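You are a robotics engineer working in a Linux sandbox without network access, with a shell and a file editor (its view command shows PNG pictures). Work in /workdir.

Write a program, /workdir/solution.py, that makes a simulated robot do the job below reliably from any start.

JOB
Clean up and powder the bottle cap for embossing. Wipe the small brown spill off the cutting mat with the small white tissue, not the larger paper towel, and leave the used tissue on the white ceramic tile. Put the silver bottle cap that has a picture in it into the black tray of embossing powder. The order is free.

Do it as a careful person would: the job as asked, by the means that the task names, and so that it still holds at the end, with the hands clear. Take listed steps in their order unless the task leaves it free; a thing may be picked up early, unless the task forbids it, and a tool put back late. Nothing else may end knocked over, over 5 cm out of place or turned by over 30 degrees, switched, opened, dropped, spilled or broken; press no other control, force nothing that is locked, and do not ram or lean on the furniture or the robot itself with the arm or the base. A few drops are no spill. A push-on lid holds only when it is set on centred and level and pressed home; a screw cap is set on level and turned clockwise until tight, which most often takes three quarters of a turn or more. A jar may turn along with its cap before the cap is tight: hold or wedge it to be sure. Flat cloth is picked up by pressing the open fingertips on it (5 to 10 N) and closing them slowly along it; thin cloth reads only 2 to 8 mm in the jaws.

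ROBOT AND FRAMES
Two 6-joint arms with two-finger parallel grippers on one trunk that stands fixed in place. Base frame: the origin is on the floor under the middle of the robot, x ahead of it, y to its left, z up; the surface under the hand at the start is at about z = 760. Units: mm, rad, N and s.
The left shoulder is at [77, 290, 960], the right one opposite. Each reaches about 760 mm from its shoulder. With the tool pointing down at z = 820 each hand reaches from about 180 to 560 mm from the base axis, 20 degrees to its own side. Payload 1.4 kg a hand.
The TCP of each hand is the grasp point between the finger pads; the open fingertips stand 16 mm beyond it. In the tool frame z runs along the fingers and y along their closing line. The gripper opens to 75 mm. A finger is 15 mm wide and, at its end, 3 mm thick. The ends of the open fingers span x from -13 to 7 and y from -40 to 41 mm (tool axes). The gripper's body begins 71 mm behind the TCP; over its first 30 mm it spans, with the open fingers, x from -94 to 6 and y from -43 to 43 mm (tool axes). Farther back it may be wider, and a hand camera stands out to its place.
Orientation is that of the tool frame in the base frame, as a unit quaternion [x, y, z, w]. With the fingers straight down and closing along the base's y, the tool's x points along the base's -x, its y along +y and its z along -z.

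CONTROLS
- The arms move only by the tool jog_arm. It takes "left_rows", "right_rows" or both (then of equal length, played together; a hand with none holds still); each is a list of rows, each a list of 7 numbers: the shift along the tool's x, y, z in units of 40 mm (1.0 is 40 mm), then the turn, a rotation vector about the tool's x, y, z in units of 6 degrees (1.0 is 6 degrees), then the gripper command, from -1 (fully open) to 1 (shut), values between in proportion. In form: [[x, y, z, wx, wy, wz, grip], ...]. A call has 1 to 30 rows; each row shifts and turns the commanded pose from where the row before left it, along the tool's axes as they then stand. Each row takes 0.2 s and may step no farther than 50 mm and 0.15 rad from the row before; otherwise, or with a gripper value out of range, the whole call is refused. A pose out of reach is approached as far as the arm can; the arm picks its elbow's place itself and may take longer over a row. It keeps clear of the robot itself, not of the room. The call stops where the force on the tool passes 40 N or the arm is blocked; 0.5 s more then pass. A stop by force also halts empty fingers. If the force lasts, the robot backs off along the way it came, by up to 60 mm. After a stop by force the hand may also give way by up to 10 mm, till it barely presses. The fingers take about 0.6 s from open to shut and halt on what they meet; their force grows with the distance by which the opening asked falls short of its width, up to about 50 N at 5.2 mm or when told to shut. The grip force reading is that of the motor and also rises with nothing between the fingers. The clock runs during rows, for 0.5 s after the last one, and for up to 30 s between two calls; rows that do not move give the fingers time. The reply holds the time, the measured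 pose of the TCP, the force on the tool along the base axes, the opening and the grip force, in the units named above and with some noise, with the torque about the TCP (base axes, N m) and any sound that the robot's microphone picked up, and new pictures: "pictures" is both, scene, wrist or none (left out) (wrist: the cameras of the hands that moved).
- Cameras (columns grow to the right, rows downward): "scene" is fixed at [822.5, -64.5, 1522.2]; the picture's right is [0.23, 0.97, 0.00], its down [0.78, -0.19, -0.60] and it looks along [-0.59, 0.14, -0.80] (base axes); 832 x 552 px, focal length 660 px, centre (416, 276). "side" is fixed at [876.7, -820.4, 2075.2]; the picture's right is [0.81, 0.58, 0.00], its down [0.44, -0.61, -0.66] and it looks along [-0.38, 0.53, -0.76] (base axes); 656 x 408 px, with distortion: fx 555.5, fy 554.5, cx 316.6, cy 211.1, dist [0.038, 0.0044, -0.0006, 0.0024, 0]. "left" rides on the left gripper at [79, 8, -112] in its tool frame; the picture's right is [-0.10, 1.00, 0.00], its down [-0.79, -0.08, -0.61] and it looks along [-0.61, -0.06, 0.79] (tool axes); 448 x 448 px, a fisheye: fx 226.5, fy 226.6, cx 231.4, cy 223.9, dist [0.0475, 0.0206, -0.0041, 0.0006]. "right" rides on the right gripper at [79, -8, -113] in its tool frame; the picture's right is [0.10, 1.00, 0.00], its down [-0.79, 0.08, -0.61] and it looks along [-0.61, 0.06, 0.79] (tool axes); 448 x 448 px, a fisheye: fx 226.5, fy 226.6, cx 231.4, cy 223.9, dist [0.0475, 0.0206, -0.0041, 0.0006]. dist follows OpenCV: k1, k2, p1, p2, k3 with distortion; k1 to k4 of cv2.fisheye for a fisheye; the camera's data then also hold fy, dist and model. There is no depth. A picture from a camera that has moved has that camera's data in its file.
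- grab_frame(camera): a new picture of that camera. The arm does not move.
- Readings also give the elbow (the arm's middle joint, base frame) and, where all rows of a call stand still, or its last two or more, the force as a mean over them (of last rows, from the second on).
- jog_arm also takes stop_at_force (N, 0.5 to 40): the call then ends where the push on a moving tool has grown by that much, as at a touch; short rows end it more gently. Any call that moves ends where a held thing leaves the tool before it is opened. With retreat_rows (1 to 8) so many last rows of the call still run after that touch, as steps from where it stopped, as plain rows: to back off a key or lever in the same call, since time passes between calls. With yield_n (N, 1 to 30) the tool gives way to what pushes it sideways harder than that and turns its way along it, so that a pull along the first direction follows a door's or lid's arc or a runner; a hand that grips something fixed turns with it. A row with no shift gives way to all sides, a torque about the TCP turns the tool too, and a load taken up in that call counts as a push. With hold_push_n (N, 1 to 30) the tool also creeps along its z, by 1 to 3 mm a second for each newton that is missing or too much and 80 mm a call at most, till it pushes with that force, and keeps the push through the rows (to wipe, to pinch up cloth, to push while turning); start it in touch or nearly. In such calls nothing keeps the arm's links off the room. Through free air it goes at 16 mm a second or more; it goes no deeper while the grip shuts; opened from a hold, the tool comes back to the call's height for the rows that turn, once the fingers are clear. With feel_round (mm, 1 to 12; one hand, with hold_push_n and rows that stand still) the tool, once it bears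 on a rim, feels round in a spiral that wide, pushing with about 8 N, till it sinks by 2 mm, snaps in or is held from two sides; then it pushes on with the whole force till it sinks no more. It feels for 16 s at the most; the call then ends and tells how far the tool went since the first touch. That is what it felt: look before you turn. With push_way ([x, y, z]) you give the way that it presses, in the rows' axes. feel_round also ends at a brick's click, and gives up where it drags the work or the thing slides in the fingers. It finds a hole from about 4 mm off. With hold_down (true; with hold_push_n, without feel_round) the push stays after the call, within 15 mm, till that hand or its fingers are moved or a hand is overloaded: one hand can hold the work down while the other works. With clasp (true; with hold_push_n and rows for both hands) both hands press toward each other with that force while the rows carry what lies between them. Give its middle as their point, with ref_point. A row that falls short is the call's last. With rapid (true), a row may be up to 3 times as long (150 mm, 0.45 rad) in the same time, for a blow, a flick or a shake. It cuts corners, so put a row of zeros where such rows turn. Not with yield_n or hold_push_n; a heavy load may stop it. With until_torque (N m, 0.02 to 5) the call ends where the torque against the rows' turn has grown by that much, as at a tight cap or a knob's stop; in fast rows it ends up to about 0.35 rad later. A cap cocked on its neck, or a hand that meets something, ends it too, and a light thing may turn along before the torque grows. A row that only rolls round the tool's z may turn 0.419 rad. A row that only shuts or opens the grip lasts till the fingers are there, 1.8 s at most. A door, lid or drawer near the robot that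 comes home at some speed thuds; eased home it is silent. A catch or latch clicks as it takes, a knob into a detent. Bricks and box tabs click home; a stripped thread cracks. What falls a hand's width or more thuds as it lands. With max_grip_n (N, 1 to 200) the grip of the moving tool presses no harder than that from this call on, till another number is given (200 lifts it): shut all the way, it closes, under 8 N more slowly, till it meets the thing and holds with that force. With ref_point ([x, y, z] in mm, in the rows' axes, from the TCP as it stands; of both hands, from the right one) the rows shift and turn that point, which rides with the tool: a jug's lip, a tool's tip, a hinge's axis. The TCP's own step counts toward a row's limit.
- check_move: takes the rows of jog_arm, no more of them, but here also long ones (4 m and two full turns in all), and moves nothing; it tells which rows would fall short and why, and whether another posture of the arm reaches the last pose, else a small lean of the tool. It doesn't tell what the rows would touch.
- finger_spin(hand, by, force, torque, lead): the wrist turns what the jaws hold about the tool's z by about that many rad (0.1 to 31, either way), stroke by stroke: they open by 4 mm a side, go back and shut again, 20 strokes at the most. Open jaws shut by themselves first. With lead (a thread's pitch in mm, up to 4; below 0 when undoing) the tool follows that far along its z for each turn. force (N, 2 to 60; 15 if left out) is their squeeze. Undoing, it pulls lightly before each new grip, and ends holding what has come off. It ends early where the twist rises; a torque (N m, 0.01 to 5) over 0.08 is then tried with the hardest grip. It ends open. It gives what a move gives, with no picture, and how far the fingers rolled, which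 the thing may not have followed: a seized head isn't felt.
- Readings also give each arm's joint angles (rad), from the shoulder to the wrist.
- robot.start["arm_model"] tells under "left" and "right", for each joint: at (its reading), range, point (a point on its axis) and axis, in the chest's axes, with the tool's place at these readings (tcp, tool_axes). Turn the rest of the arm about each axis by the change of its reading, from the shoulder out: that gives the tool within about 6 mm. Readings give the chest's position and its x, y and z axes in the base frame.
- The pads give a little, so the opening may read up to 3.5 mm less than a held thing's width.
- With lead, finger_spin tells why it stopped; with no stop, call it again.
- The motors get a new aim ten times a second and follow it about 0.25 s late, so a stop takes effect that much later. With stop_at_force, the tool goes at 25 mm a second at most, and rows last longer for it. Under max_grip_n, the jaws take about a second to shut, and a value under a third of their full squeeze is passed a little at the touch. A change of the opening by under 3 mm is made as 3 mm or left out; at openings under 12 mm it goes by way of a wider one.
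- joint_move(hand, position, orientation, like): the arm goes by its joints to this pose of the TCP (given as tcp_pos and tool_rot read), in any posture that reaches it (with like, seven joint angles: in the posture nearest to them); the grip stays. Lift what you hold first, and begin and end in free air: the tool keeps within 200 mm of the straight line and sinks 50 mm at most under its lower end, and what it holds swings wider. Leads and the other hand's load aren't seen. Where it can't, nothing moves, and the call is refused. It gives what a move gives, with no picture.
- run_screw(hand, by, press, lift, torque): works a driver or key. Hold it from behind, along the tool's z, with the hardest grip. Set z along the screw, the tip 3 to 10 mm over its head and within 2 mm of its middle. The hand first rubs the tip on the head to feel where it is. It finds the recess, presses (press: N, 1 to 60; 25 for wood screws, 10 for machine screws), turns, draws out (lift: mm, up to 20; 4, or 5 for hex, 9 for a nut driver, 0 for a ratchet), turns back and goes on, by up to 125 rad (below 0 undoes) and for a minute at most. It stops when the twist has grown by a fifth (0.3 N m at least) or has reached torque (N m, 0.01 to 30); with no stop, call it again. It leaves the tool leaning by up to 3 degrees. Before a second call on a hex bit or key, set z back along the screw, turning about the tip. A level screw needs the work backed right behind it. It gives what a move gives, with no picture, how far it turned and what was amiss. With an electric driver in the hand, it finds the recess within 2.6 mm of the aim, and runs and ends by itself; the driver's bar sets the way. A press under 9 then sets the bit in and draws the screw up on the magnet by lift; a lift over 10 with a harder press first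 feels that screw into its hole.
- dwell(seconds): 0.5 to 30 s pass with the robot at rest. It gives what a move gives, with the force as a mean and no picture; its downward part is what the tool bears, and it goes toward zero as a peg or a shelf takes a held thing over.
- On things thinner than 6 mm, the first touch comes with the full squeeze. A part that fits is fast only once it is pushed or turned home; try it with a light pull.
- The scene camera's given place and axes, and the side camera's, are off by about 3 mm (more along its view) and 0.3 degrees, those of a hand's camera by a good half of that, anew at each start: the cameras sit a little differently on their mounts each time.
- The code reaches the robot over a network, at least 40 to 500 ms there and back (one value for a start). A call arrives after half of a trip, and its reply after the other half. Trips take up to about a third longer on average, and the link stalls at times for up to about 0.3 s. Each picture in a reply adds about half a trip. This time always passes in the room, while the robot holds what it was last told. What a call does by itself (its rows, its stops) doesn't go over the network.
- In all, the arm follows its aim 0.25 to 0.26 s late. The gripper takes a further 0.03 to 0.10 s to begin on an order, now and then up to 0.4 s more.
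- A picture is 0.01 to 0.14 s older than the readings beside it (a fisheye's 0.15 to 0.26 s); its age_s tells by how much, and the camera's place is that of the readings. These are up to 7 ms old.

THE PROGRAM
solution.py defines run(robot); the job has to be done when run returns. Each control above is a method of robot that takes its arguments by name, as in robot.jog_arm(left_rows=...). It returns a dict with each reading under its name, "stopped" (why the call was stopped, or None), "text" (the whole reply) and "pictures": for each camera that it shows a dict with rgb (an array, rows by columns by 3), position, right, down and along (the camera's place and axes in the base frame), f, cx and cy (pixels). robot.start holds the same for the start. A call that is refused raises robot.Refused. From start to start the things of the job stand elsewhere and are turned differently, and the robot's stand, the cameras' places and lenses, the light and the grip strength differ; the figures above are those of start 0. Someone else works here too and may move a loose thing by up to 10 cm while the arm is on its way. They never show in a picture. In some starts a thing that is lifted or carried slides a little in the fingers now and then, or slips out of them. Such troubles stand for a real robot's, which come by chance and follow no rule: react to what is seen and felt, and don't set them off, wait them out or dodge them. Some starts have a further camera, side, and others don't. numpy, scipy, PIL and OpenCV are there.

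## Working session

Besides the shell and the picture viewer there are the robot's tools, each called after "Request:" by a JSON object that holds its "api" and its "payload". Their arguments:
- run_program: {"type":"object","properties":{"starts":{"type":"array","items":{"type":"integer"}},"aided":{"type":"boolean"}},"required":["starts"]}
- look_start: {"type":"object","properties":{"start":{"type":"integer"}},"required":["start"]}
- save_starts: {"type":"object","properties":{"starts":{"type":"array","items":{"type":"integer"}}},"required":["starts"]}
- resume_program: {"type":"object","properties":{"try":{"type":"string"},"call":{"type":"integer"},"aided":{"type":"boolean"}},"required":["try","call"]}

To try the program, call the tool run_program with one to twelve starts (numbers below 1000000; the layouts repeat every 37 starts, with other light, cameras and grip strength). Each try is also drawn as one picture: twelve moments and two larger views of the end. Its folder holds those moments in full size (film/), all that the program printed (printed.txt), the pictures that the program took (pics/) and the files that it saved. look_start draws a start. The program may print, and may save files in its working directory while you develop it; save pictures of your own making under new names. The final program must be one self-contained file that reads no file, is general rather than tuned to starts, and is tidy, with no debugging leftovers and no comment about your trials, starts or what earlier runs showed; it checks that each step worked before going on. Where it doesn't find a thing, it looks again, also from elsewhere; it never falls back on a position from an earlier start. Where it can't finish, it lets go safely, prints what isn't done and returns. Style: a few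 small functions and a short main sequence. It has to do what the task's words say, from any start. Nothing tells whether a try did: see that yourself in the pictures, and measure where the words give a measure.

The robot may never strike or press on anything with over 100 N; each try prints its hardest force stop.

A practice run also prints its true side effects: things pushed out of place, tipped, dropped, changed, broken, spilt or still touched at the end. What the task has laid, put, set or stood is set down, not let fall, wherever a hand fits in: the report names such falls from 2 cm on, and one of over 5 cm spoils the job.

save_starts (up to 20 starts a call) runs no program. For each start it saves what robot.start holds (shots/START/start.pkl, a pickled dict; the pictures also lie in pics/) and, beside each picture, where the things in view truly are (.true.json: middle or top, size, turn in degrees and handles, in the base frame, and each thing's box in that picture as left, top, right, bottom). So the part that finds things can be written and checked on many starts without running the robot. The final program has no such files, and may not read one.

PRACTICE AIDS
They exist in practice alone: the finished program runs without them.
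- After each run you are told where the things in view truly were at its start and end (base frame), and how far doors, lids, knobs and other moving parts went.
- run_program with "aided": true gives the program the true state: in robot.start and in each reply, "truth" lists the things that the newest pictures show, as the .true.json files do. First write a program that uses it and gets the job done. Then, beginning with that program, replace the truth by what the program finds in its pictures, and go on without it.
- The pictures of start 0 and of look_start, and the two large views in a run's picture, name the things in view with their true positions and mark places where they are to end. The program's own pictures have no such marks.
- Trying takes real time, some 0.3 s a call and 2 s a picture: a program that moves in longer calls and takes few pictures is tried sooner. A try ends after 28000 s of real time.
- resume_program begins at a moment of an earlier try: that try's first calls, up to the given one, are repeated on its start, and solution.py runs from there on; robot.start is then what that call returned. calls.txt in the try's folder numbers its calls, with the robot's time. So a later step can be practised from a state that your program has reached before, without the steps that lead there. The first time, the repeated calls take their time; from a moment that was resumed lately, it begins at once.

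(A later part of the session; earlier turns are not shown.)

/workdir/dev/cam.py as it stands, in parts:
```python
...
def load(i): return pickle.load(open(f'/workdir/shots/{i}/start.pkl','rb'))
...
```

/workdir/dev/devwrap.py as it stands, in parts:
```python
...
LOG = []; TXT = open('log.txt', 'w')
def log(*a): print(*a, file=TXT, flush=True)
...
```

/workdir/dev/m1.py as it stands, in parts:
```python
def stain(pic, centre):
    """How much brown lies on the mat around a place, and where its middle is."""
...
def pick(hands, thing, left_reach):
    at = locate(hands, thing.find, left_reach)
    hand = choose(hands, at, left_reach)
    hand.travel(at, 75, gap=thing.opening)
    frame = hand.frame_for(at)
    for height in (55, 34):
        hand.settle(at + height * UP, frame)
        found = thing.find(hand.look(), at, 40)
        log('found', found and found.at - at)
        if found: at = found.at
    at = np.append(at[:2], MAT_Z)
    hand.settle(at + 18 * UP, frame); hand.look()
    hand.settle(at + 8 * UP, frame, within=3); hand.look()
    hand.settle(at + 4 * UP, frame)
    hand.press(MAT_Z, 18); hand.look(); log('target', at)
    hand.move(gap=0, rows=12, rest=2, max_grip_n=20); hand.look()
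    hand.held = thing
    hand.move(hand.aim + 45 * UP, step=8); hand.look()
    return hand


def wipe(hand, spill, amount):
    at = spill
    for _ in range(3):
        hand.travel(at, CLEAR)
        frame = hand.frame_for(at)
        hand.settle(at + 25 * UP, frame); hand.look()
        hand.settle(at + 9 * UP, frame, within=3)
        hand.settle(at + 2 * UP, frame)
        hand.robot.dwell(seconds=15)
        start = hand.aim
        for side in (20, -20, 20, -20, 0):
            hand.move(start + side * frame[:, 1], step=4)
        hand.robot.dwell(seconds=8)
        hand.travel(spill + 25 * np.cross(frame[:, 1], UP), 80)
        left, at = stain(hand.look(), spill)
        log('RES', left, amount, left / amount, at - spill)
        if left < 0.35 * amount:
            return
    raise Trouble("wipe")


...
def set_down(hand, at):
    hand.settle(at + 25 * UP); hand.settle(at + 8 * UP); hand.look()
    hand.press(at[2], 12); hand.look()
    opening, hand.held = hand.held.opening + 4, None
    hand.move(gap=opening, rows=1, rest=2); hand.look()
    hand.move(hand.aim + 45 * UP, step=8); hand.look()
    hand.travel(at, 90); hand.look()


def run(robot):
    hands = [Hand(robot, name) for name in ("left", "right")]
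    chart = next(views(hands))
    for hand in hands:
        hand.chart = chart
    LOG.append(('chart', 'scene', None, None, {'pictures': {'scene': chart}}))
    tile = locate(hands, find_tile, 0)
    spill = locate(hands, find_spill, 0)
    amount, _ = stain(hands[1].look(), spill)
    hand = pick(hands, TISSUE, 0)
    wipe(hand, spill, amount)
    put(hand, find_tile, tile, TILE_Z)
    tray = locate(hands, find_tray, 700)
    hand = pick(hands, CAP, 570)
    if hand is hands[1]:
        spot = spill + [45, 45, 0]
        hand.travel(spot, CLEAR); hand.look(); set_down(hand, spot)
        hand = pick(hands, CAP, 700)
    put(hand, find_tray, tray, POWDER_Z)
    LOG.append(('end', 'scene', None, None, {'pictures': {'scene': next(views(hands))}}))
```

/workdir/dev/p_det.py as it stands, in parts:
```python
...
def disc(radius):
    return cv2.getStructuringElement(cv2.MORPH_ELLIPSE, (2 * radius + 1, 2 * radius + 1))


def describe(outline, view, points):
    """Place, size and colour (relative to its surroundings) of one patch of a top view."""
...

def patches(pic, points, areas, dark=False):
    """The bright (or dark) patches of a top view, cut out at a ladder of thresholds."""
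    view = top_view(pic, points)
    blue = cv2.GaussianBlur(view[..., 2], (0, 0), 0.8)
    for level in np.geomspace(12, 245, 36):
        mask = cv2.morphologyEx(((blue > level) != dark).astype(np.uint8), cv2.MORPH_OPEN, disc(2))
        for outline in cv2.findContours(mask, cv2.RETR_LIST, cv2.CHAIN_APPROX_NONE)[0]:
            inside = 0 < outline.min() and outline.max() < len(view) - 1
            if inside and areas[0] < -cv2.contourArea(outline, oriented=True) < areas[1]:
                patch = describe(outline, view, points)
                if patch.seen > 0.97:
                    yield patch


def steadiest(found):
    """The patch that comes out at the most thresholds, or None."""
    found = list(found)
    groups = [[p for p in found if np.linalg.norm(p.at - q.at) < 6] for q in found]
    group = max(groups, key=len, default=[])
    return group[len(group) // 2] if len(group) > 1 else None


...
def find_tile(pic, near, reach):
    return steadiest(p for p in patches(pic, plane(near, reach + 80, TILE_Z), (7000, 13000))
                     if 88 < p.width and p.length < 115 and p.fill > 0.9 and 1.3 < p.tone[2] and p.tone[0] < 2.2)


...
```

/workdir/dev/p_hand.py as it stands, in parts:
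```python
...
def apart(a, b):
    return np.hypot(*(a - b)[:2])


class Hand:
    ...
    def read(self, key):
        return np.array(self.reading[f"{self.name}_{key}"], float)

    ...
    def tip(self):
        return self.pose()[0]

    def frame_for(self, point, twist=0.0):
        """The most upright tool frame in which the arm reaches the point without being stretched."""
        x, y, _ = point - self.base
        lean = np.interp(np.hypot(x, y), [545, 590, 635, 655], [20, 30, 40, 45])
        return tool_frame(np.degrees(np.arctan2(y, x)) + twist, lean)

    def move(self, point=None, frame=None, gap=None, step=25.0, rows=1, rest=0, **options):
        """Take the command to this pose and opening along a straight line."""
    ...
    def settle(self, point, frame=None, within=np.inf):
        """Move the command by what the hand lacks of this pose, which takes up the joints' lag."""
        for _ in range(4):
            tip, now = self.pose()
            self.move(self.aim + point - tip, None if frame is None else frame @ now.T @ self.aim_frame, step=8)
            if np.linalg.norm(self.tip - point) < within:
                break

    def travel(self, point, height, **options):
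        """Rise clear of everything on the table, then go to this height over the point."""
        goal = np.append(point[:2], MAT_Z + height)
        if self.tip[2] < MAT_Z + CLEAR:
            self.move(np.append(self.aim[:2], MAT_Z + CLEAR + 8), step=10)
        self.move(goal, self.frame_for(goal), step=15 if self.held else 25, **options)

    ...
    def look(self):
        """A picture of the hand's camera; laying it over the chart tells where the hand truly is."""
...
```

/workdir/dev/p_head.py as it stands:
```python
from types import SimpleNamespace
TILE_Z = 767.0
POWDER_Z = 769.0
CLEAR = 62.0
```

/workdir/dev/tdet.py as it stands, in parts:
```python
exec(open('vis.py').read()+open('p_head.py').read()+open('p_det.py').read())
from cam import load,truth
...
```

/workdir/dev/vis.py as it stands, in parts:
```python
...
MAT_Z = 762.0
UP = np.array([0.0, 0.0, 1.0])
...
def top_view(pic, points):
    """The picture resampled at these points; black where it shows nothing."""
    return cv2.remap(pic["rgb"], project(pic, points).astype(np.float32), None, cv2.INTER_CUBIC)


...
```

View /workdir/dev/h.png

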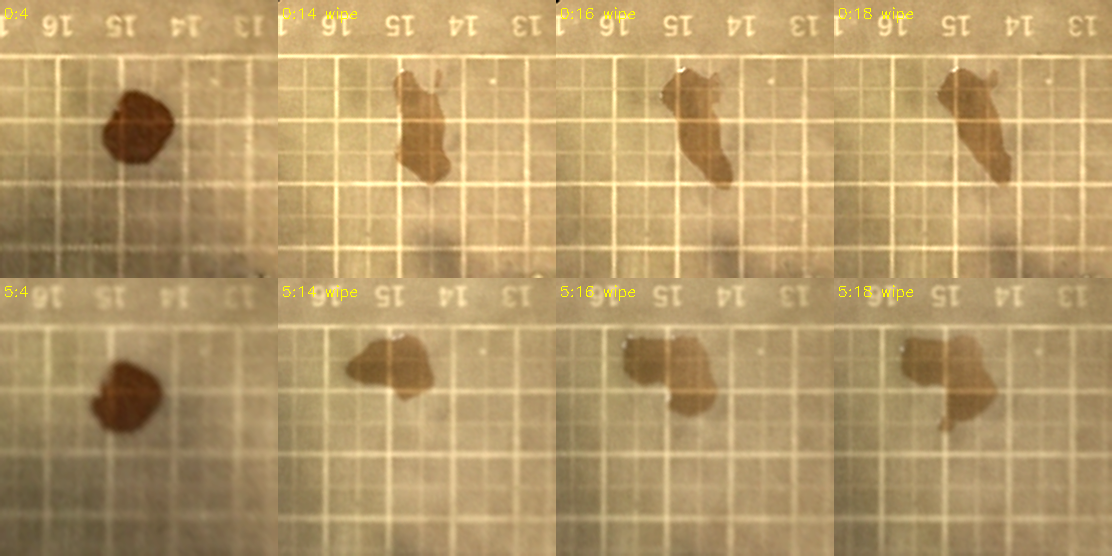

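```bash
cd /workdir/dev; cat tdet.py; python - <<'E'
s=open('p_det.py').read()
old=s[s.index('def patches'):s.index('def steadiest')]
new='''def patches(pic, points, areas, dark=False):
    """The pale (or dark) patches of a top view, cut out at a ladder of thresholds on brightness and on colour."""
    view = top_view(pic, points)
    red, _, blue = cv2.split(cv2.GaussianBlur(view + np.float32(1), (0, 0), 0.8))
    for channel, levels in ((blue, np.geomspace(12, 245, 36)), (blue / red, np.geomspace(0.3, 1.3, 28))):
        for level in levels:
            mask = cv2.morphologyEx(((channel > level) != dark).astype(np.uint8), cv2.MORPH_OPEN, disc(2))
            for outline in cv2.findContours(mask, cv2.RETR_LIST, cv2.CHAIN_APPROX_NONE)[0]:
                inside = 0 < outline.min() and outline.max() < len(view) - 1
                if inside and areas[0] < -cv2.contourArea(outline, oriented=True) < areas[1]:
                    patch = describe(outline, view, points)
                    if patch.seen > 0.97:
                        yield patch


'''
s=s.replace(old,new)
s=s.replace("p.fill > 0.9 and 1.3 < p.tone[2] and p.tone[0] < 2.2)","p.fill > 0.9 and 1.15 < p.tone[2] / p.tone[0] and 0.7 < p.tone[0] < 2.2)")
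open('p_det.py','w').write(s)
E
cat > lib.py <<'E'
exec(''.join(open('/workdir/dev/'+f).read() for f in ('vis.py','p_head.py','p_det.py')))
import pickle, glob
from cam import grid, save, truth, load
np.set_printoptions(precision=2,suppress=True,linewidth=200)
def logs(run,s): return pickle.load(open(f'/workdir/runs/{run}_start{s}/log.pkl','rb'))
def P(l): return l[4]['pictures'][l[1]]
E
python - <<'E'
from lib import *
L=logs('015',25)
for k in (1,2,5,6):
    p=find_tile(P(L[k-1]),(350,-100),130); print(k,p and (p.at,p.length,p.width,p.tone))
E
time python tdet.py scene side 2>&1 | tail -30
```

```text
exec(open('vis.py').read()+open('p_head.py').read()+open('p_det.py').read())
from cam import load,truth
import time,sys
np.set_printoptions(precision=2,suppress=True,linewidth=200)
cv2.setNumThreads(1)
for cam in sys.argv[1:]:
  miss={}; tt=time.time(); sc=[]; errs={}
  for i in range(37):
    pic=load(i)['pictures'][cam]; T=truth(i); t=np.array(T['small tissue']['centre']); E={}
    for name,p,f in (('tissue',t,find_tissue),('tile',T['ceramic tile']['centre'],find_tile),('cap',T['picture bottle cap']['centre'],find_cap),('tray',T['powder tray']['centre'],find_tray),('spill',t+[-113,19,0],find_spill)):
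        q=f(pic,(480,30),330)
        if q is None: miss.setdefault(name,[]).append(i); continue
        e=E[name]=(q.at-p)[:2]
        if np.hypot(*e)>(25 if cam in('scene','side') else 80): print('WRONG',cam,i,name,e,getattr(q,'score',''))
        elif name=='cap': sc.append(q.score)
    for n in E:
        if 'tissue' in E: errs.setdefault(n,[]).append(E[n]-E['tissue'])
  print(cam,miss,time.time()-tt); print(np.percentile(sc,[0,10,50,100],axis=0).T if sc else '')
  print({n:(np.mean(e,0).round(1).tolist(),np.std(e,0).round(1).tolist(),round(float(np.abs(e).max()))) for n,e in errs.items()})
1 (array([ 348. , -100.5,  767. ]), 107.0, 104.0, array([1.2 , 1.48, 1.91]))
2 (array([347.5, -95. , 767. ]), 99.99998474121094, 98.99998474121094, array([1.16, 1.35, 1.72]))
5 (array([349., -94., 767.]), 101.99998474121094, 101.99998474121094, array([1.24, 1.5 , 1.94]))
6 (array([346.5, -94. , 767. ]), 100.99998474121094, 99.99998474121094, array([1.16, 1.34, 1.71]))
scene {'cap': [0, 5, 6, 12, 13, 20], 'spill': [0, 10, 34], 'tray': [2, 4, 7, 8, 16, 17, 19, 23, 27]} 68.0913655757904
[[  0.23   0.34   0.53   0.69]
 [  0.16   0.25   0.41   0.78]
 [ 16.    38.    70.   107.  ]]
{'tissue': ([0.0, 0.0], [0.0, 0.0], 0), 'tile': ([-0.5, -0.1], [1.6, 1.4], 4), 'tray': ([2.3, -0.2], [4.6, 5.5], 14), 'cap': ([-1.6, -0.8], [1.3, 1.2], 5), 'spill': ([-2.6, 0.3], [1.4, 1.2], 8)}
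WRONG side 17 cap [ 172. -116.] (np.float32(0.47141376), np.float32(0.3807063), np.int64(99))
WRONG side 27 cap [  98. -111.] (np.float32(0.375863), np.float32(0.13477135), np.int64(25))
side {'tray': [3, 10, 17, 24, 26, 30], 'cap': [5, 9, 32], 'tile': [6, 12, 15, 18], 'spill': [27]} 62.2255802154541
[[  0.17   0.3    0.41   0.57]
 [  0.2    0.25   0.38   0.55]
 [ 11.    31.8   78.   132.  ]]
{'tissue': ([0.0, 0.0], [0.0, 0.0], 0), 'tile': ([-0.3, -0.5], [0.8, 1.2], 3), 'cap': ([6.8, -7.7], [33.2, 26.4], 171), 'tray': ([0.7, 0.2], [2.9, 4.9], 14), 'spill': ([-2.3, 0.0], [0.6, 1.4], 6)}
real	2m10.830s
user	2m2.045s
sys	0m8.811s
```

```bash
cd /workdir/dev; python - <<'E'
s=open('p_hand.py').read()
s=s.replace("self.move(np.append(self.aim[:2], MAT_Z + CLEAR + 8), step=10)","self.move(np.append(self.tip[:2], MAT_Z + CLEAR + 10), step=10)")
s=s.replace("if self.tip[2] < MAT_Z + CLEAR:","if self.tip[2] < MAT_Z + CLEAR - 10:")
open('p_hand.py','w').write(s)
s=open('m1.py').read()
old=s[s.index('def wipe'):s.index('def put')]
new='''def inspect(hand, spill):
    hand.travel(spill + 30 * (spill - hand.base) / apart(spill, hand.base), 85)
    return stain(hand.look(), spill)


def wipe(hand, spill):
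    amount, at = inspect(hand, spill)
    V = 'ABCD'[int(hand.chart['position'][0] * 10) % 4]
    hand.travel(at, CLEAR)
    frame = hand.frame_for(at); side = frame[:, 1]
    if V == 'D': at = at - 20 * side
    hand.settle(at + 25 * UP, frame); hand.look()
    hand.settle(at + 11 * UP, frame, within=3)
    hand.settle(at + dict(A=5, B=2, C=6, D=4)[V] * UP, frame); hand.look()
    start = hand.aim
    if V in 'AB': hand.robot.dwell(seconds=25)
    for d in dict(A=(20, -20, 20, -20, 0), B=(14, -14, 0), C=(20, -20, 20, -20, 0), D=(45, 20))[V]:
        hand.move(start + d * side, step=0.5 if V == 'D' else 4)
    if V == 'C':
        hand.settle(at + 3 * UP, frame); hand.robot.dwell(seconds=20)
    left, at = inspect(hand, spill)
    log('RES', V, len(LOG), round(left), round(amount), round(left / amount, 3), at - spill)


'''
s=s.replace(old,new).replace("    amount, _ = stain(hands[1].look(), spill)\n","").replace("wipe(hand, spill, amount)","wipe(hand, spill)")
s=s.replace("hand.move(hand.aim + 45 * UP, step=8); hand.look()\n    return hand","hand.travel(at, CLEAR); hand.look()\n    return hand")
s=s.replace("    hand.move(hand.aim + 45 * UP, step=8); hand.look()\n    hand.travel(at, 90)","    hand.travel(at, 90)")
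open('m1.py','w').write(s)
E
cat vis.py p_head.py p_det.py p_hand.py m1.py devwrap.py > ../solution.py; python -c "import ast;ast.parse(open('../solution.py').read())"
```

```text
(no output)
```

Request:
{"api": "run_program", "payload": {"starts": [0,5,25]}}

```text
start 0: the program ran to its end; ended at 179 s after 112 calls; force stops 0; side effects: wipe was laid on the spill, not wiped over it; picture: runs/016_start0/film.png
truly, at the start (base frame, mm): small tissue middle [565.0, -39.0, 763.0], its own corners [[529.0, -29.0, 762.0], [546.0, -71.0, 762.0], [601.0, -49.0, 762.0], [585.0, -7.0, 762.0]], 100% lying open; ceramic tile top [300.0, -100.0, 767.0], turned -93.0 degrees; picture bottle cap middle [523.0, 26.0, 764.0], turned -7.0 degrees; powder tray middle [466.0, 165.0, 783.0], turned -1.0 degrees; ceramic tile middle [300.0, -100.0, 763.0], turned -90.0 degrees; punch lever middle [588.0, -222.0, 797.0], turned to -0.0 degrees (shut 0.0, open 14.0); circle punch middle [583.0, -193.0, 787.0], turned 78.0 degrees; tweezers middle [478.0, -408.0, 764.0], turned 0.0 degrees; tweezers leaf middle [480.0, -414.0, 764.0], turned to -0.0 degrees (shut 0.0, open 5.0); blank bottle cap middle [637.0, -222.0, 776.0], turned -90.0 degrees; ink pad lid middle [662.0, 2.0, 775.0], turned 59.0 degrees; embossing ink pad middle [662.0, 2.0, 768.0], turned 59.0 degrees; wooden block middle [670.0, -236.0, 768.0], turned -12.0 degrees
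truly, at the end (base frame, mm): small tissue middle [300.0, -103.0, 768.0], its own corners [[271.0, -100.0, 773.0], [293.0, -133.0, 767.0], [329.0, -98.0, 767.0], [309.0, -73.0, 767.0]], 72% lying open; ceramic tile top [300.0, -100.0, 767.0], turned -93.0 degrees; picture bottle cap middle [415.0, 181.0, 775.0], turned 68.0 degrees; powder tray middle [466.0, 165.0, 783.0], turned -1.0 degrees; tweezers middle [478.0, -408.0, 764.0], turned 0.0 degrees; tweezers leaf middle [480.0, -414.0, 764.0], turned to -0.0 degrees (shut 0.0, open 5.0); tea light middle [460.0, -620.0, 772.0], turned -90.0 degrees; teaspoon middle [502.0, 470.0, 768.0], turned 0.0 degrees; sorting dish middle [490.0, 600.0, 777.0], turned -90.0 degrees; candle snuffer middle [480.0, -700.0, 793.0], turned -90.0 degrees; tin lid middle [480.0, 730.0, 791.0], turned -90.0 degrees; heat tool switch middle [645.0, -500.0, 810.0], slid to 0.0 (shut 0.0, open 12.0); ceramic tile middle [300.0, -100.0, 763.0], turned -90.0 degrees; heat tool middle [616.0, -500.0, 784.0], turned 180.0 degrees; charm tin middle [480.0, 730.0, 776.0], turned -90.0 degrees; rubber stamp middle [610.0, 600.0, 789.0], turned -90.0 degrees
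truly, parts that move: punch lever turns from 0 (shut) to 14 (open) degrees: -0 at the start, -0 to -0 on the way, -0 at the end; tweezers leaf turns from 0 (shut) to 5 (open) degrees: -0 at the start, -0 to -0 on the way, -0 at the end; heat tool switch slides from 0 (shut) to 12 (open) mm: 0 at the start, 0 to 0 on the way, 0 at the end; lighter trigger slides from 0 (shut) to 8 (open) mm: -0 at the start, -0 to -0 on the way, -0 at the end; lighter safety switch slides from 0 (shut) to 5 (open) mm: 0 at the start, 0 to 0 on the way, 0 at the end

start 5: the program crashed; ended at 224 s after 149 calls; force stops 0; side effects: none; picture: runs/016_start5/film.png
truly, at the start (base frame, mm): small tissue middle [565.0, -139.0, 763.0], its own corners [[529.0, -129.0, 762.0], [546.0, -171.0, 762.0], [601.0, -149.0, 762.0], [585.0, -107.0, 762.0]], 100% lying open; ceramic tile top [300.0, -200.0, 767.0], turned -93.0 degrees; picture bottle cap middle [550.0, -178.0, 764.0], turned 56.0 degrees; powder tray middle [529.0, 149.0, 783.0], turned 95.0 degrees; ceramic tile middle [300.0, -200.0, 763.0], turned -90.0 degrees; punch lever middle [588.0, -322.0, 797.0], turned to -0.0 degrees (shut 0.0, open 14.0); circle punch middle [583.0, -293.0, 787.0], turned 78.0 degrees; teaspoon middle [502.0, 370.0, 768.0], turned 0.0 degrees
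truly, at the end (base frame, mm): small tissue middle [306.0, -203.0, 769.0], its own corners [[286.0, -196.0, 767.0], [300.0, -221.0, 767.0], [328.0, -201.0, 767.0], [319.0, -188.0, 767.0]], 37% lying open; ceramic tile top [300.0, -200.0, 767.0], turned -93.0 degrees; picture bottle cap middle [514.0, 154.0, 774.0], turned 103.0 degrees; powder tray middle [530.0, 149.0, 783.0], turned 95.0 degrees; sorting dish middle [490.0, 500.0, 777.0], turned -90.0 degrees; tweezers middle [478.0, -508.0, 764.0], turned 0.0 degrees; tweezers leaf middle [480.0, -514.0, 764.0], turned to -0.0 degrees (shut 0.0, open 5.0); tin lid middle [480.0, 630.0, 791.0], turned -90.0 degrees; teaspoon middle [502.0, 370.0, 768.0], turned 0.0 degrees; charm tin middle [480.0, 630.0, 776.0], turned -90.0 degrees; ceramic tile middle [300.0, -200.0, 763.0], turned -90.0 degrees; rubber stamp middle [610.0, 500.0, 789.0], turned -90.0 degrees; punch lever middle [588.0, -322.0, 797.0], turned to -0.0 degrees (shut 0.0, open 14.0); tea light middle [460.0, -720.0, 772.0], turned -90.0 degrees; circle punch middle [583.0, -293.0, 787.0], turned 78.0 degrees; blank bottle cap middle [637.0, -322.0, 776.0], turned -90.0 degrees
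truly, parts that move: punch lever turns from 0 (shut) to 14 (open) degrees: -0 at the start, -0 to -0 on the way, -0 at the end; tweezers leaf turns from 0 (shut) to 5 (open) degrees: -0 at the start, -0 to -0 on the way, -0 at the end; lighter safety switch slides from 0 (shut) to 5 (open) mm: 0 at the start, 0 to 0 on the way, 0 at the end
Traceback (most recent call last):
  File "solution.py", line 468, in run
    try: _run(robot)
         ~~~~^^^^^^^
  File "solution.py", line 436, in run
    LOG.append(('end', 'scene', None, None, {'pictures': {'scene': next(views(hands))}}))
                                                                   ~~~~^^^^^^^^^^^^^^
  File "solution.py", line 332, in views
    hand.park()
    ~~~~~~~~~^^
  File "solution.py", line 274, in park
    self.travel(self.base + [220, 150 * np.sign(self.base[1]), 0], 200)
    ~~~~~~~~~~~^^^^^^^^^^^^^^^^^^^^^^^^^^^^^^^^^^^^^^^^^^^^^^^^^^^^^^^^
  File "solution.py", line 269, in travel
    self.move(goal, self.frame_for(goal), step=15 if self.held else 25, **options)
    ~~~~~~~~~^^^^^^^^^^^^^^^^^^^^^^^^^^^^^^^^^^^^^^^^^^^^^^^^^^^^^^^^^^^^^^^^^^^^^
  File "solution.py", line 455, in _m
    try: return _move(s, *a, **k)
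                ~~~~~^^^^^^^^^^^^
  File "solution.py", line 248, in move
    raise Trouble(f"the {self.name} arm was held up: {self.reading['stopped'] or 'out of reach'}")
<run_path>.Trouble: the left arm was held up: out of reach

start 25: the program crashed; ended at 48 s after 27 calls; force stops 0; side effects: wipe is still touched; wipe was laid on the spill, not wiped over it; picture: runs/016_start25/film.png
truly, at the start (base frame, mm): small tissue middle [615.0, -39.0, 763.0], its own corners [[579.0, -29.0, 762.0], [596.0, -71.0, 762.0], [651.0, -49.0, 762.0], [635.0, -7.0, 762.0]], 100% lying open; ceramic tile top [350.0, -100.0, 767.0], turned -93.0 degrees; picture bottle cap middle [583.0, 15.0, 764.0], turned -45.0 degrees; powder tray middle [542.0, 156.0, 783.0], turned 137.0 degrees; ceramic tile middle [350.0, -100.0, 763.0], turned -90.0 degrees; punch lever middle [638.0, -222.0, 797.0], turned to -0.0 degrees (shut 0.0, open 14.0); circle punch middle [633.0, -193.0, 787.0], turned 78.0 degrees; tweezers middle [528.0, -408.0, 764.0], turned 0.0 degrees; tweezers leaf middle [530.0, -414.0, 764.0], turned to -0.0 degrees (shut 0.0, open 5.0)
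truly, at the end (base frame, mm): small tissue middle [627.0, -34.0, 762.0], its own corners [[591.0, -24.0, 762.0], [608.0, -66.0, 763.0], [663.0, -43.0, 762.0], [647.0, -2.0, 762.0]], 100% lying open; ceramic tile top [350.0, -100.0, 767.0], turned -93.0 degrees; picture bottle cap middle [583.0, 15.0, 764.0], turned -45.0 degrees; powder tray middle [542.0, 156.0, 783.0], turned 137.0 degrees; ink pad lid middle [712.0, 2.0, 775.0], turned 59.0 degrees; embossing ink pad middle [712.0, 2.0, 768.0], turned 59.0 degrees; cutting mat middle [751.0, 0.0, 761.0], turned -90.0 degrees; circle punch middle [633.0, -193.0, 787.0], turned 78.0 degrees; lighter safety switch middle [778.0, -73.0, 772.0], slid to 0.0 (shut 0.0, open 5.0); punch lever middle [638.0, -222.0, 797.0], turned to -0.0 degrees (shut 0.0, open 14.0); blank bottle cap middle [687.0, -222.0, 776.0], turned -90.0 degrees; utility lighter middle [852.0, -78.0, 772.0], turned -90.0 degrees; lighter trigger middle [823.0, -84.0, 773.0], slid to -0.0 (shut 0.0, open 8.0); paper towel middle [829.0, -30.0, 762.0], its own corners [[846.0, 50.0, 762.0], [754.0, -64.0, 762.0], [812.0, -110.0, 762.0], [903.0, 4.0, 762.0]], 100% lying open; wooden block middle [720.0, -236.0, 768.0], turned -12.0 degrees; craft pin middle [813.0, -156.0, 763.0], turned -48.0 degrees
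truly, parts that move: punch lever turns from 0 (shut) to 14 (open) degrees: -0 at the start, -0 to -0 on the way, -0 at the end; tweezers leaf turns from 0 (shut) to 5 (open) degrees: -0 at the start, -0 to -0 on the way, -0 at the end; lighter safety switch slides from 0 (shut) to 5 (open) mm: 0 at the start, 0 to 0 on the way, 0 at the end; heat tool switch slides from 0 (shut) to 12 (open) mm: 0 at the start, 0 to 0 on the way, 0 at the end; lighter trigger slides from 0 (shut) to 8 (open) mm: -0 at the start, -0 to -0 on the way, -0 at the end
Traceback (most recent call last):
  File "solution.py", line 468, in run
    try: _run(robot)
         ~~~~^^^^^^^
  File "solution.py", line 426, in run
    hand = pick(hands, TISSUE, 0)
  File "solution.py", line 369, in pick
    hand.press(MAT_Z, 18); hand.look(); log('target', at)
    ~~~~~~~~~~^^^^^^^^^^^
  File "solution.py", line 285, in press
    self.move(self.aim - max(depth + 1 - pressed, 5) * way, step=5, rest=1)
    ~~~~~~~~~^^^^^^^^^^^^^^^^^^^^^^^^^^^^^^^^^^^^^^^^^^^^^^^^^^^^^^^^^^^^^^
  File "solution.py", line 455, in _m
    try: return _move(s, *a, **k)
                ~~~~~^^^^^^^^^^^^
  File "solution.py", line 248, in move
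    raise Trouble(f"the {self.name} arm was held up: {self.reading['stopped'] or 'out of reach'}")
<run_path>.Trouble: the right arm was held up: out of reach
```

```bash
cd /workdir/dev; grep -h RES ../runs/016_start*/log.txt; grep -v '^  [F ]*File' ../runs/016_start25/log.txt | grep 'pick\|found' | tail -16 | cut -c1-260; echo;  grep ' t=' ../runs/016_start5/log.txt | tail -3 | cut -c1-400; echo; awk '/^#2[5-9]/{f=1} f' ../runs/016_start0/log.txt | cut -c1-150
```

```text
RES B 15 155 718 0.216 [ 6.9  6.4 -0. ]
RES C 15 162 672 0.241 [-12.9  -2.7   0. ]
    r pick/travel         t=38 at [611.9 -36.7 845.5] [25.3 35.2 -0.2] lag [-2.3  0.8  8.5] F [5.9 2.6 1.5] gap 23.8 0.1 
    r pick                t=39 at [617.1 -36.1 822.6] [25.3 35.6 -0.1] lag [ 0.6  2.3 13.1] F [-0.8  1.9  2.1] gap 23.8 0.0 
#5  r pick                look at [614.  -34.  821.2] [25.5 35.3 -0.2] match 0.83 err [-4.3  2.9  0.7] [-1.5 -0.  -0.1]
found [-0.8  0.3  0. ]
    r pick                t=41 at [615.2 -35.6 798.1] [25.3 35.4 -0. ] lag [ 2.3  3.9 14.2] F [7.  2.8 0.9] gap 23.8 0.0 
#6  r pick                look at [615.4 -35.6 798.8] [25.3 35.3 -0. ] match 0.80 err [-4.   2.9  1.4] [-1.5  0.1 -0.1]
found [ 0.1 -0.1  0. ]
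    r pick                t=42 at [613.1 -36.8 777.9] [25.3 35.1 -0.1] lag [ 1.9  4.5 12.1] F [-5.3 -1.7  3.1] gap 23.8 0.0 
#7  r pick                look at [612.9 -36.9 777.5] [25.3 35.2 -0. ] match 0.84 err [-4.2  2.8  1. ] [-1.5  0.1 -0.1]
    r pick                t=43 at [612.6 -37.7 769.2] [25.3 35.2 -0. ] lag [ 1.   4.2 11.4] F [5.5 4.1 0.9] gap 23.8 0.0 
#8  r pick                look at [613.9 -37.4 770.8] [25.2 35.3 -0. ] match 0.83 err [-3.   3.1  2.5] [-1.4 -0.1 -0.2]
    r pick                t=44 at [613.7 -36.6 768.3] [25.5 35.3  0. ] lag [ 1.4  4.9 13.7] F [-9.7 -4.1  3. ] gap 23.8 0.1 
    r pick/press          t=46 at [623.1 -32.3 767.7] [25.5 38.4  0.1] lag [15.9 11.6 32.1] F [4.1 2.6 6.6] gap 23.8 0.1 
    r pick/press          t=47 at [623.5 -31.8 767.3] [25.6 39.   0. ] lag [17.6 12.9 36.7] F [1.  0.1 7. ] gap 23.8 0.0 
    r pick/press          t=48 at [624.6 -31.8 767.2] [25.6 39.4  0.1] lag [0. 0. 0.] F [3.1 1.  7. ] gap 23.8 0.1 
    hand = pick(hands, TISSUE, 0)

    l set_down/travel     t=219 at [523.3 148.3 820.5] [-18.9  19.9   0.1] lag [ -9.    1.9 -13.5] F [ 4.6 -1.1 -2.5] gap 49.6 0.0 
    l set_down/travel     t=220 at [517.2 150.2 844.2] [-18.5  22.6   0.3] lag [-6.8  3.1 -7.8] F [ 8.6 -2.7 -0.6] gap 49.6 0.1 
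    l park/travel         t=224 at [269.3 459.3 916.8] [34.6 21.7 -1.8] lag [0. 0. 0.] F [ 0.  -0.8 -2.7] gap 49.6 0.0 

#25 l pick                look at [522.9  28.8 799.9] [-31.3  20.   -0.3] match 0.80 err [-1.   5.3 -2.2] [-2.8  0.6 -0. ]
found [0. 0. 0.]
    l pick                t=143 at [523.8  27.5 786.6] [-30.7  20.8  -0.3] lag [  4.5   5.6 -11. ] F [-1.7  2.3  1.5] gap 45.6 0.0 
#26 l pick                look at [524.   28.  787.2] [-30.8  20.8  -0.3] match 0.80 err [-0.8  5.8 -1.6] [-2.8  0.6 -0.1]
    l pick                t=145 at [524.4  27.1 774.7] [-30.4  20.6  -0.1] lag [ 6.9  5.8 -6.2] F [-0.1  1.1  1.6] gap 45.6 0.0 
    l pick                t=146 at [522.   26.5 768. ] [-30.5  19.7   0.3] lag [ 6.9  5.2 -8.2] F [-11.3   6.6   1. ] gap 45.6 0.0 
#27 l pick                look at [522.3  26.6 770.2] [-30.4  20.1   0.3] match 0.83 err [-0.7  5.9  0.5] [-3.   0.2  0. ]
    l pick                t=146 at [521.2  27.  766.2] [-30.4  20.    0.2] lag [ 6.2  5.2 -8. ] F [ 4.4 -4.2 -0.1] gap 45.6 0.0 
    l pick/press          t=148 at [521.3  27.3 763. ] [-30.3  21.    0.1] lag [11.2  2.6  7.8] F [ 3.5 -1.8  6.7] gap 45.6 0.1 
    l pick/press          t=149 at [521.1  27.  762.8] [-30.2  21.5   0.1] lag [12.3  1.5 12.6] F [ 3.9 -2.5  8.4] gap 45.6 0.0 
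#28 l pick                look at [521.   26.6 761.4] [-30.3  21.3   0.2] match 0.84 err [-0.8  5.4 -0.8] [-2.8  0.3 -0. ]
target [522.  27. 762.]
    l pick                t=153 at [522.4  26.4 761. ] [-30.4  21.8   0.1] lag [13.7  1.4 12.2] F [ 2.9 -1.8  7.6] gap 31.5 18.8 
#29 l pick                look at [522.1  25.9 761. ] [-30.6  21.8   0.1] match 0.88 err [-1.1  5.  -0.8] [-2.8  0.3 -0.2]
    l pick/travel         t=156 at [525.3  26.9 824.4] [-30.6  19.9   0.1] lag [ 3.2  1.  -9.6] F [-0.9 -0.2  0.6] gap 31.5 18.5 
    l pick/travel         t=157 at [522.3  30.1 802.6] [-30.5  19.4   0.1] lag [  0.3   3.1 -21.4] F [ 2.7 -2.8 -0.7] gap 31.5 22.6 
#30 l pick                look at [520.6  28.  801.1] [-30.6  19.2   0.1] match 0.83 err [-2.8  2.9 -2.3] [-2.7  0.5 -0.2]
    l put/travel          t=158 at [519.8  31.3 808.3] [-30.7  18.6   0.1] lag [ -0.8   3.3 -25.7] F [-4.6  3.2 -2.4] gap 31.5 22.8 
    l put/travel          t=161 at [457.4 174.  814.9] [-17.8  19.5  -0. ] lag [  0.4   0.9 -12.1] F [ 6.  -2.8  0.2] gap 31.5 22.4 
#31 l put                 look at [457.4 174.  814.9] [-17.8  19.5  -0. ] match 0.40 err [-2.8  2.9 -2.3] [-2.7  0.5 -0.2]
found [-6.1  1.9  0. ]
    l put                 t=162 at [451.9 175.6 823.9] [-17.6  20.2  -0. ] lag [  1.3   1.6 -12.1] F [ 3.5 -1.2  0.1] gap 31.5 18.6 
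#32 l put                 look at [451.6 170.5 821.9] [-17.6  20.6   2.7] match 0.74 err [-3.4 -3.  -4.3] [-0.3 -0.7 -0.2]
found [ 1.9 -3.1  0. ]
    l put                 t=164 at [449.5 173.9 822.8] [-18.   19.6   0.2] lag [ -1.7   4.4 -13.3] F [-5.1  0.9 -2.1] gap 31.5 18.1 
    l put/set_down        t=165 at [458.4 171.  804.3] [-18.   21.    0.2] lag [ 3.9  3.6 -3.1] F [-0.3 -0.2  3.3] gap 31.5 17.9 
    l put/set_down        t=166 at [452.6 170.5 776.9] [-18.2  21.    0.2] lag [ 3.6  2.3 -3.2] F [-2.7  0.8  2.4] gap 31.5 18.3 
#33 l put/set_down        look at [454.2 175.8 780.6] [-18.   20.6  -1.7] match 0.66 err [-1.5  2.8 -0.6] [-2.   0.3 -0. ]
    l set_down/press      t=168 at [451.  178.4 768.5] [-17.9  20.6  -1.7] lag [ 3.8  3.1 -2.3] F [ 0.6 -0.6  1.7] gap 31.5 18.3 
    l set_down/press      t=169 at [454.1 176.9 763.9] [-17.8  21.9  -1.6] lag [10.3  0.5  5.2] F [0.9 0.5 3.7] gap 31.5 18.1 
    l set_down/press      t=170 at [455.2 176.8 762.9] [-17.8  22.4  -1.7] lag [12.9  0.   9.2] F [ 0.7 -0.7  7.7] gap 31.5 18.6 
#34 l put/set_down        look at [456.9 177.2 763.4] [-19.   25.7  -1.9] match 0.76 err [-0.8  3.5 -0.2] [-3.2 -2.8 -1.2]
    l put/set_down        t=172 at [456.3 172.7 764.3] [-19.2  25.9  -2.7] lag [13.2 -4.9 10.2] F [-0.9 -1.3  8.4] gap 49.6 0.0 
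#35 l put/set_down        look at [456.3 172.7 764.3] [-19.2  25.9  -2.7] match 0.48 err [-0.8  3.5 -0.2] [-3.2 -2.8 -1.2]
    l set_down/travel     t=174 at [457.8 172.  816.8] [-19.4  22.1  -2.4] lag [  1.6  -0.7 -17.2] F [-3.6  3.1 -2.3] gap 49.6 0.1 
    l set_down/travel     t=175 at [457.8 170.9 839. ] [-18.2  20.1  -0.4] lag [  4.9  -0.9 -13. ] F [ 0.5  0.4 -2. ] gap 49.6 0.1 
#36 l put/set_down        look at [457.8 170.9 839. ] [-18.2  20.1  -0.4] match 0.25 err [-0.8  3.5 -0.2] [-3.2 -2.8 -1.2]
    l park/travel         t=179 at [285.4 436.8 970.5] [34.3 19.4  0.2] lag [  5.5 -13.3   8.5] F [-1.  -1.3 -3.7] gap 49.6 0.1 
```

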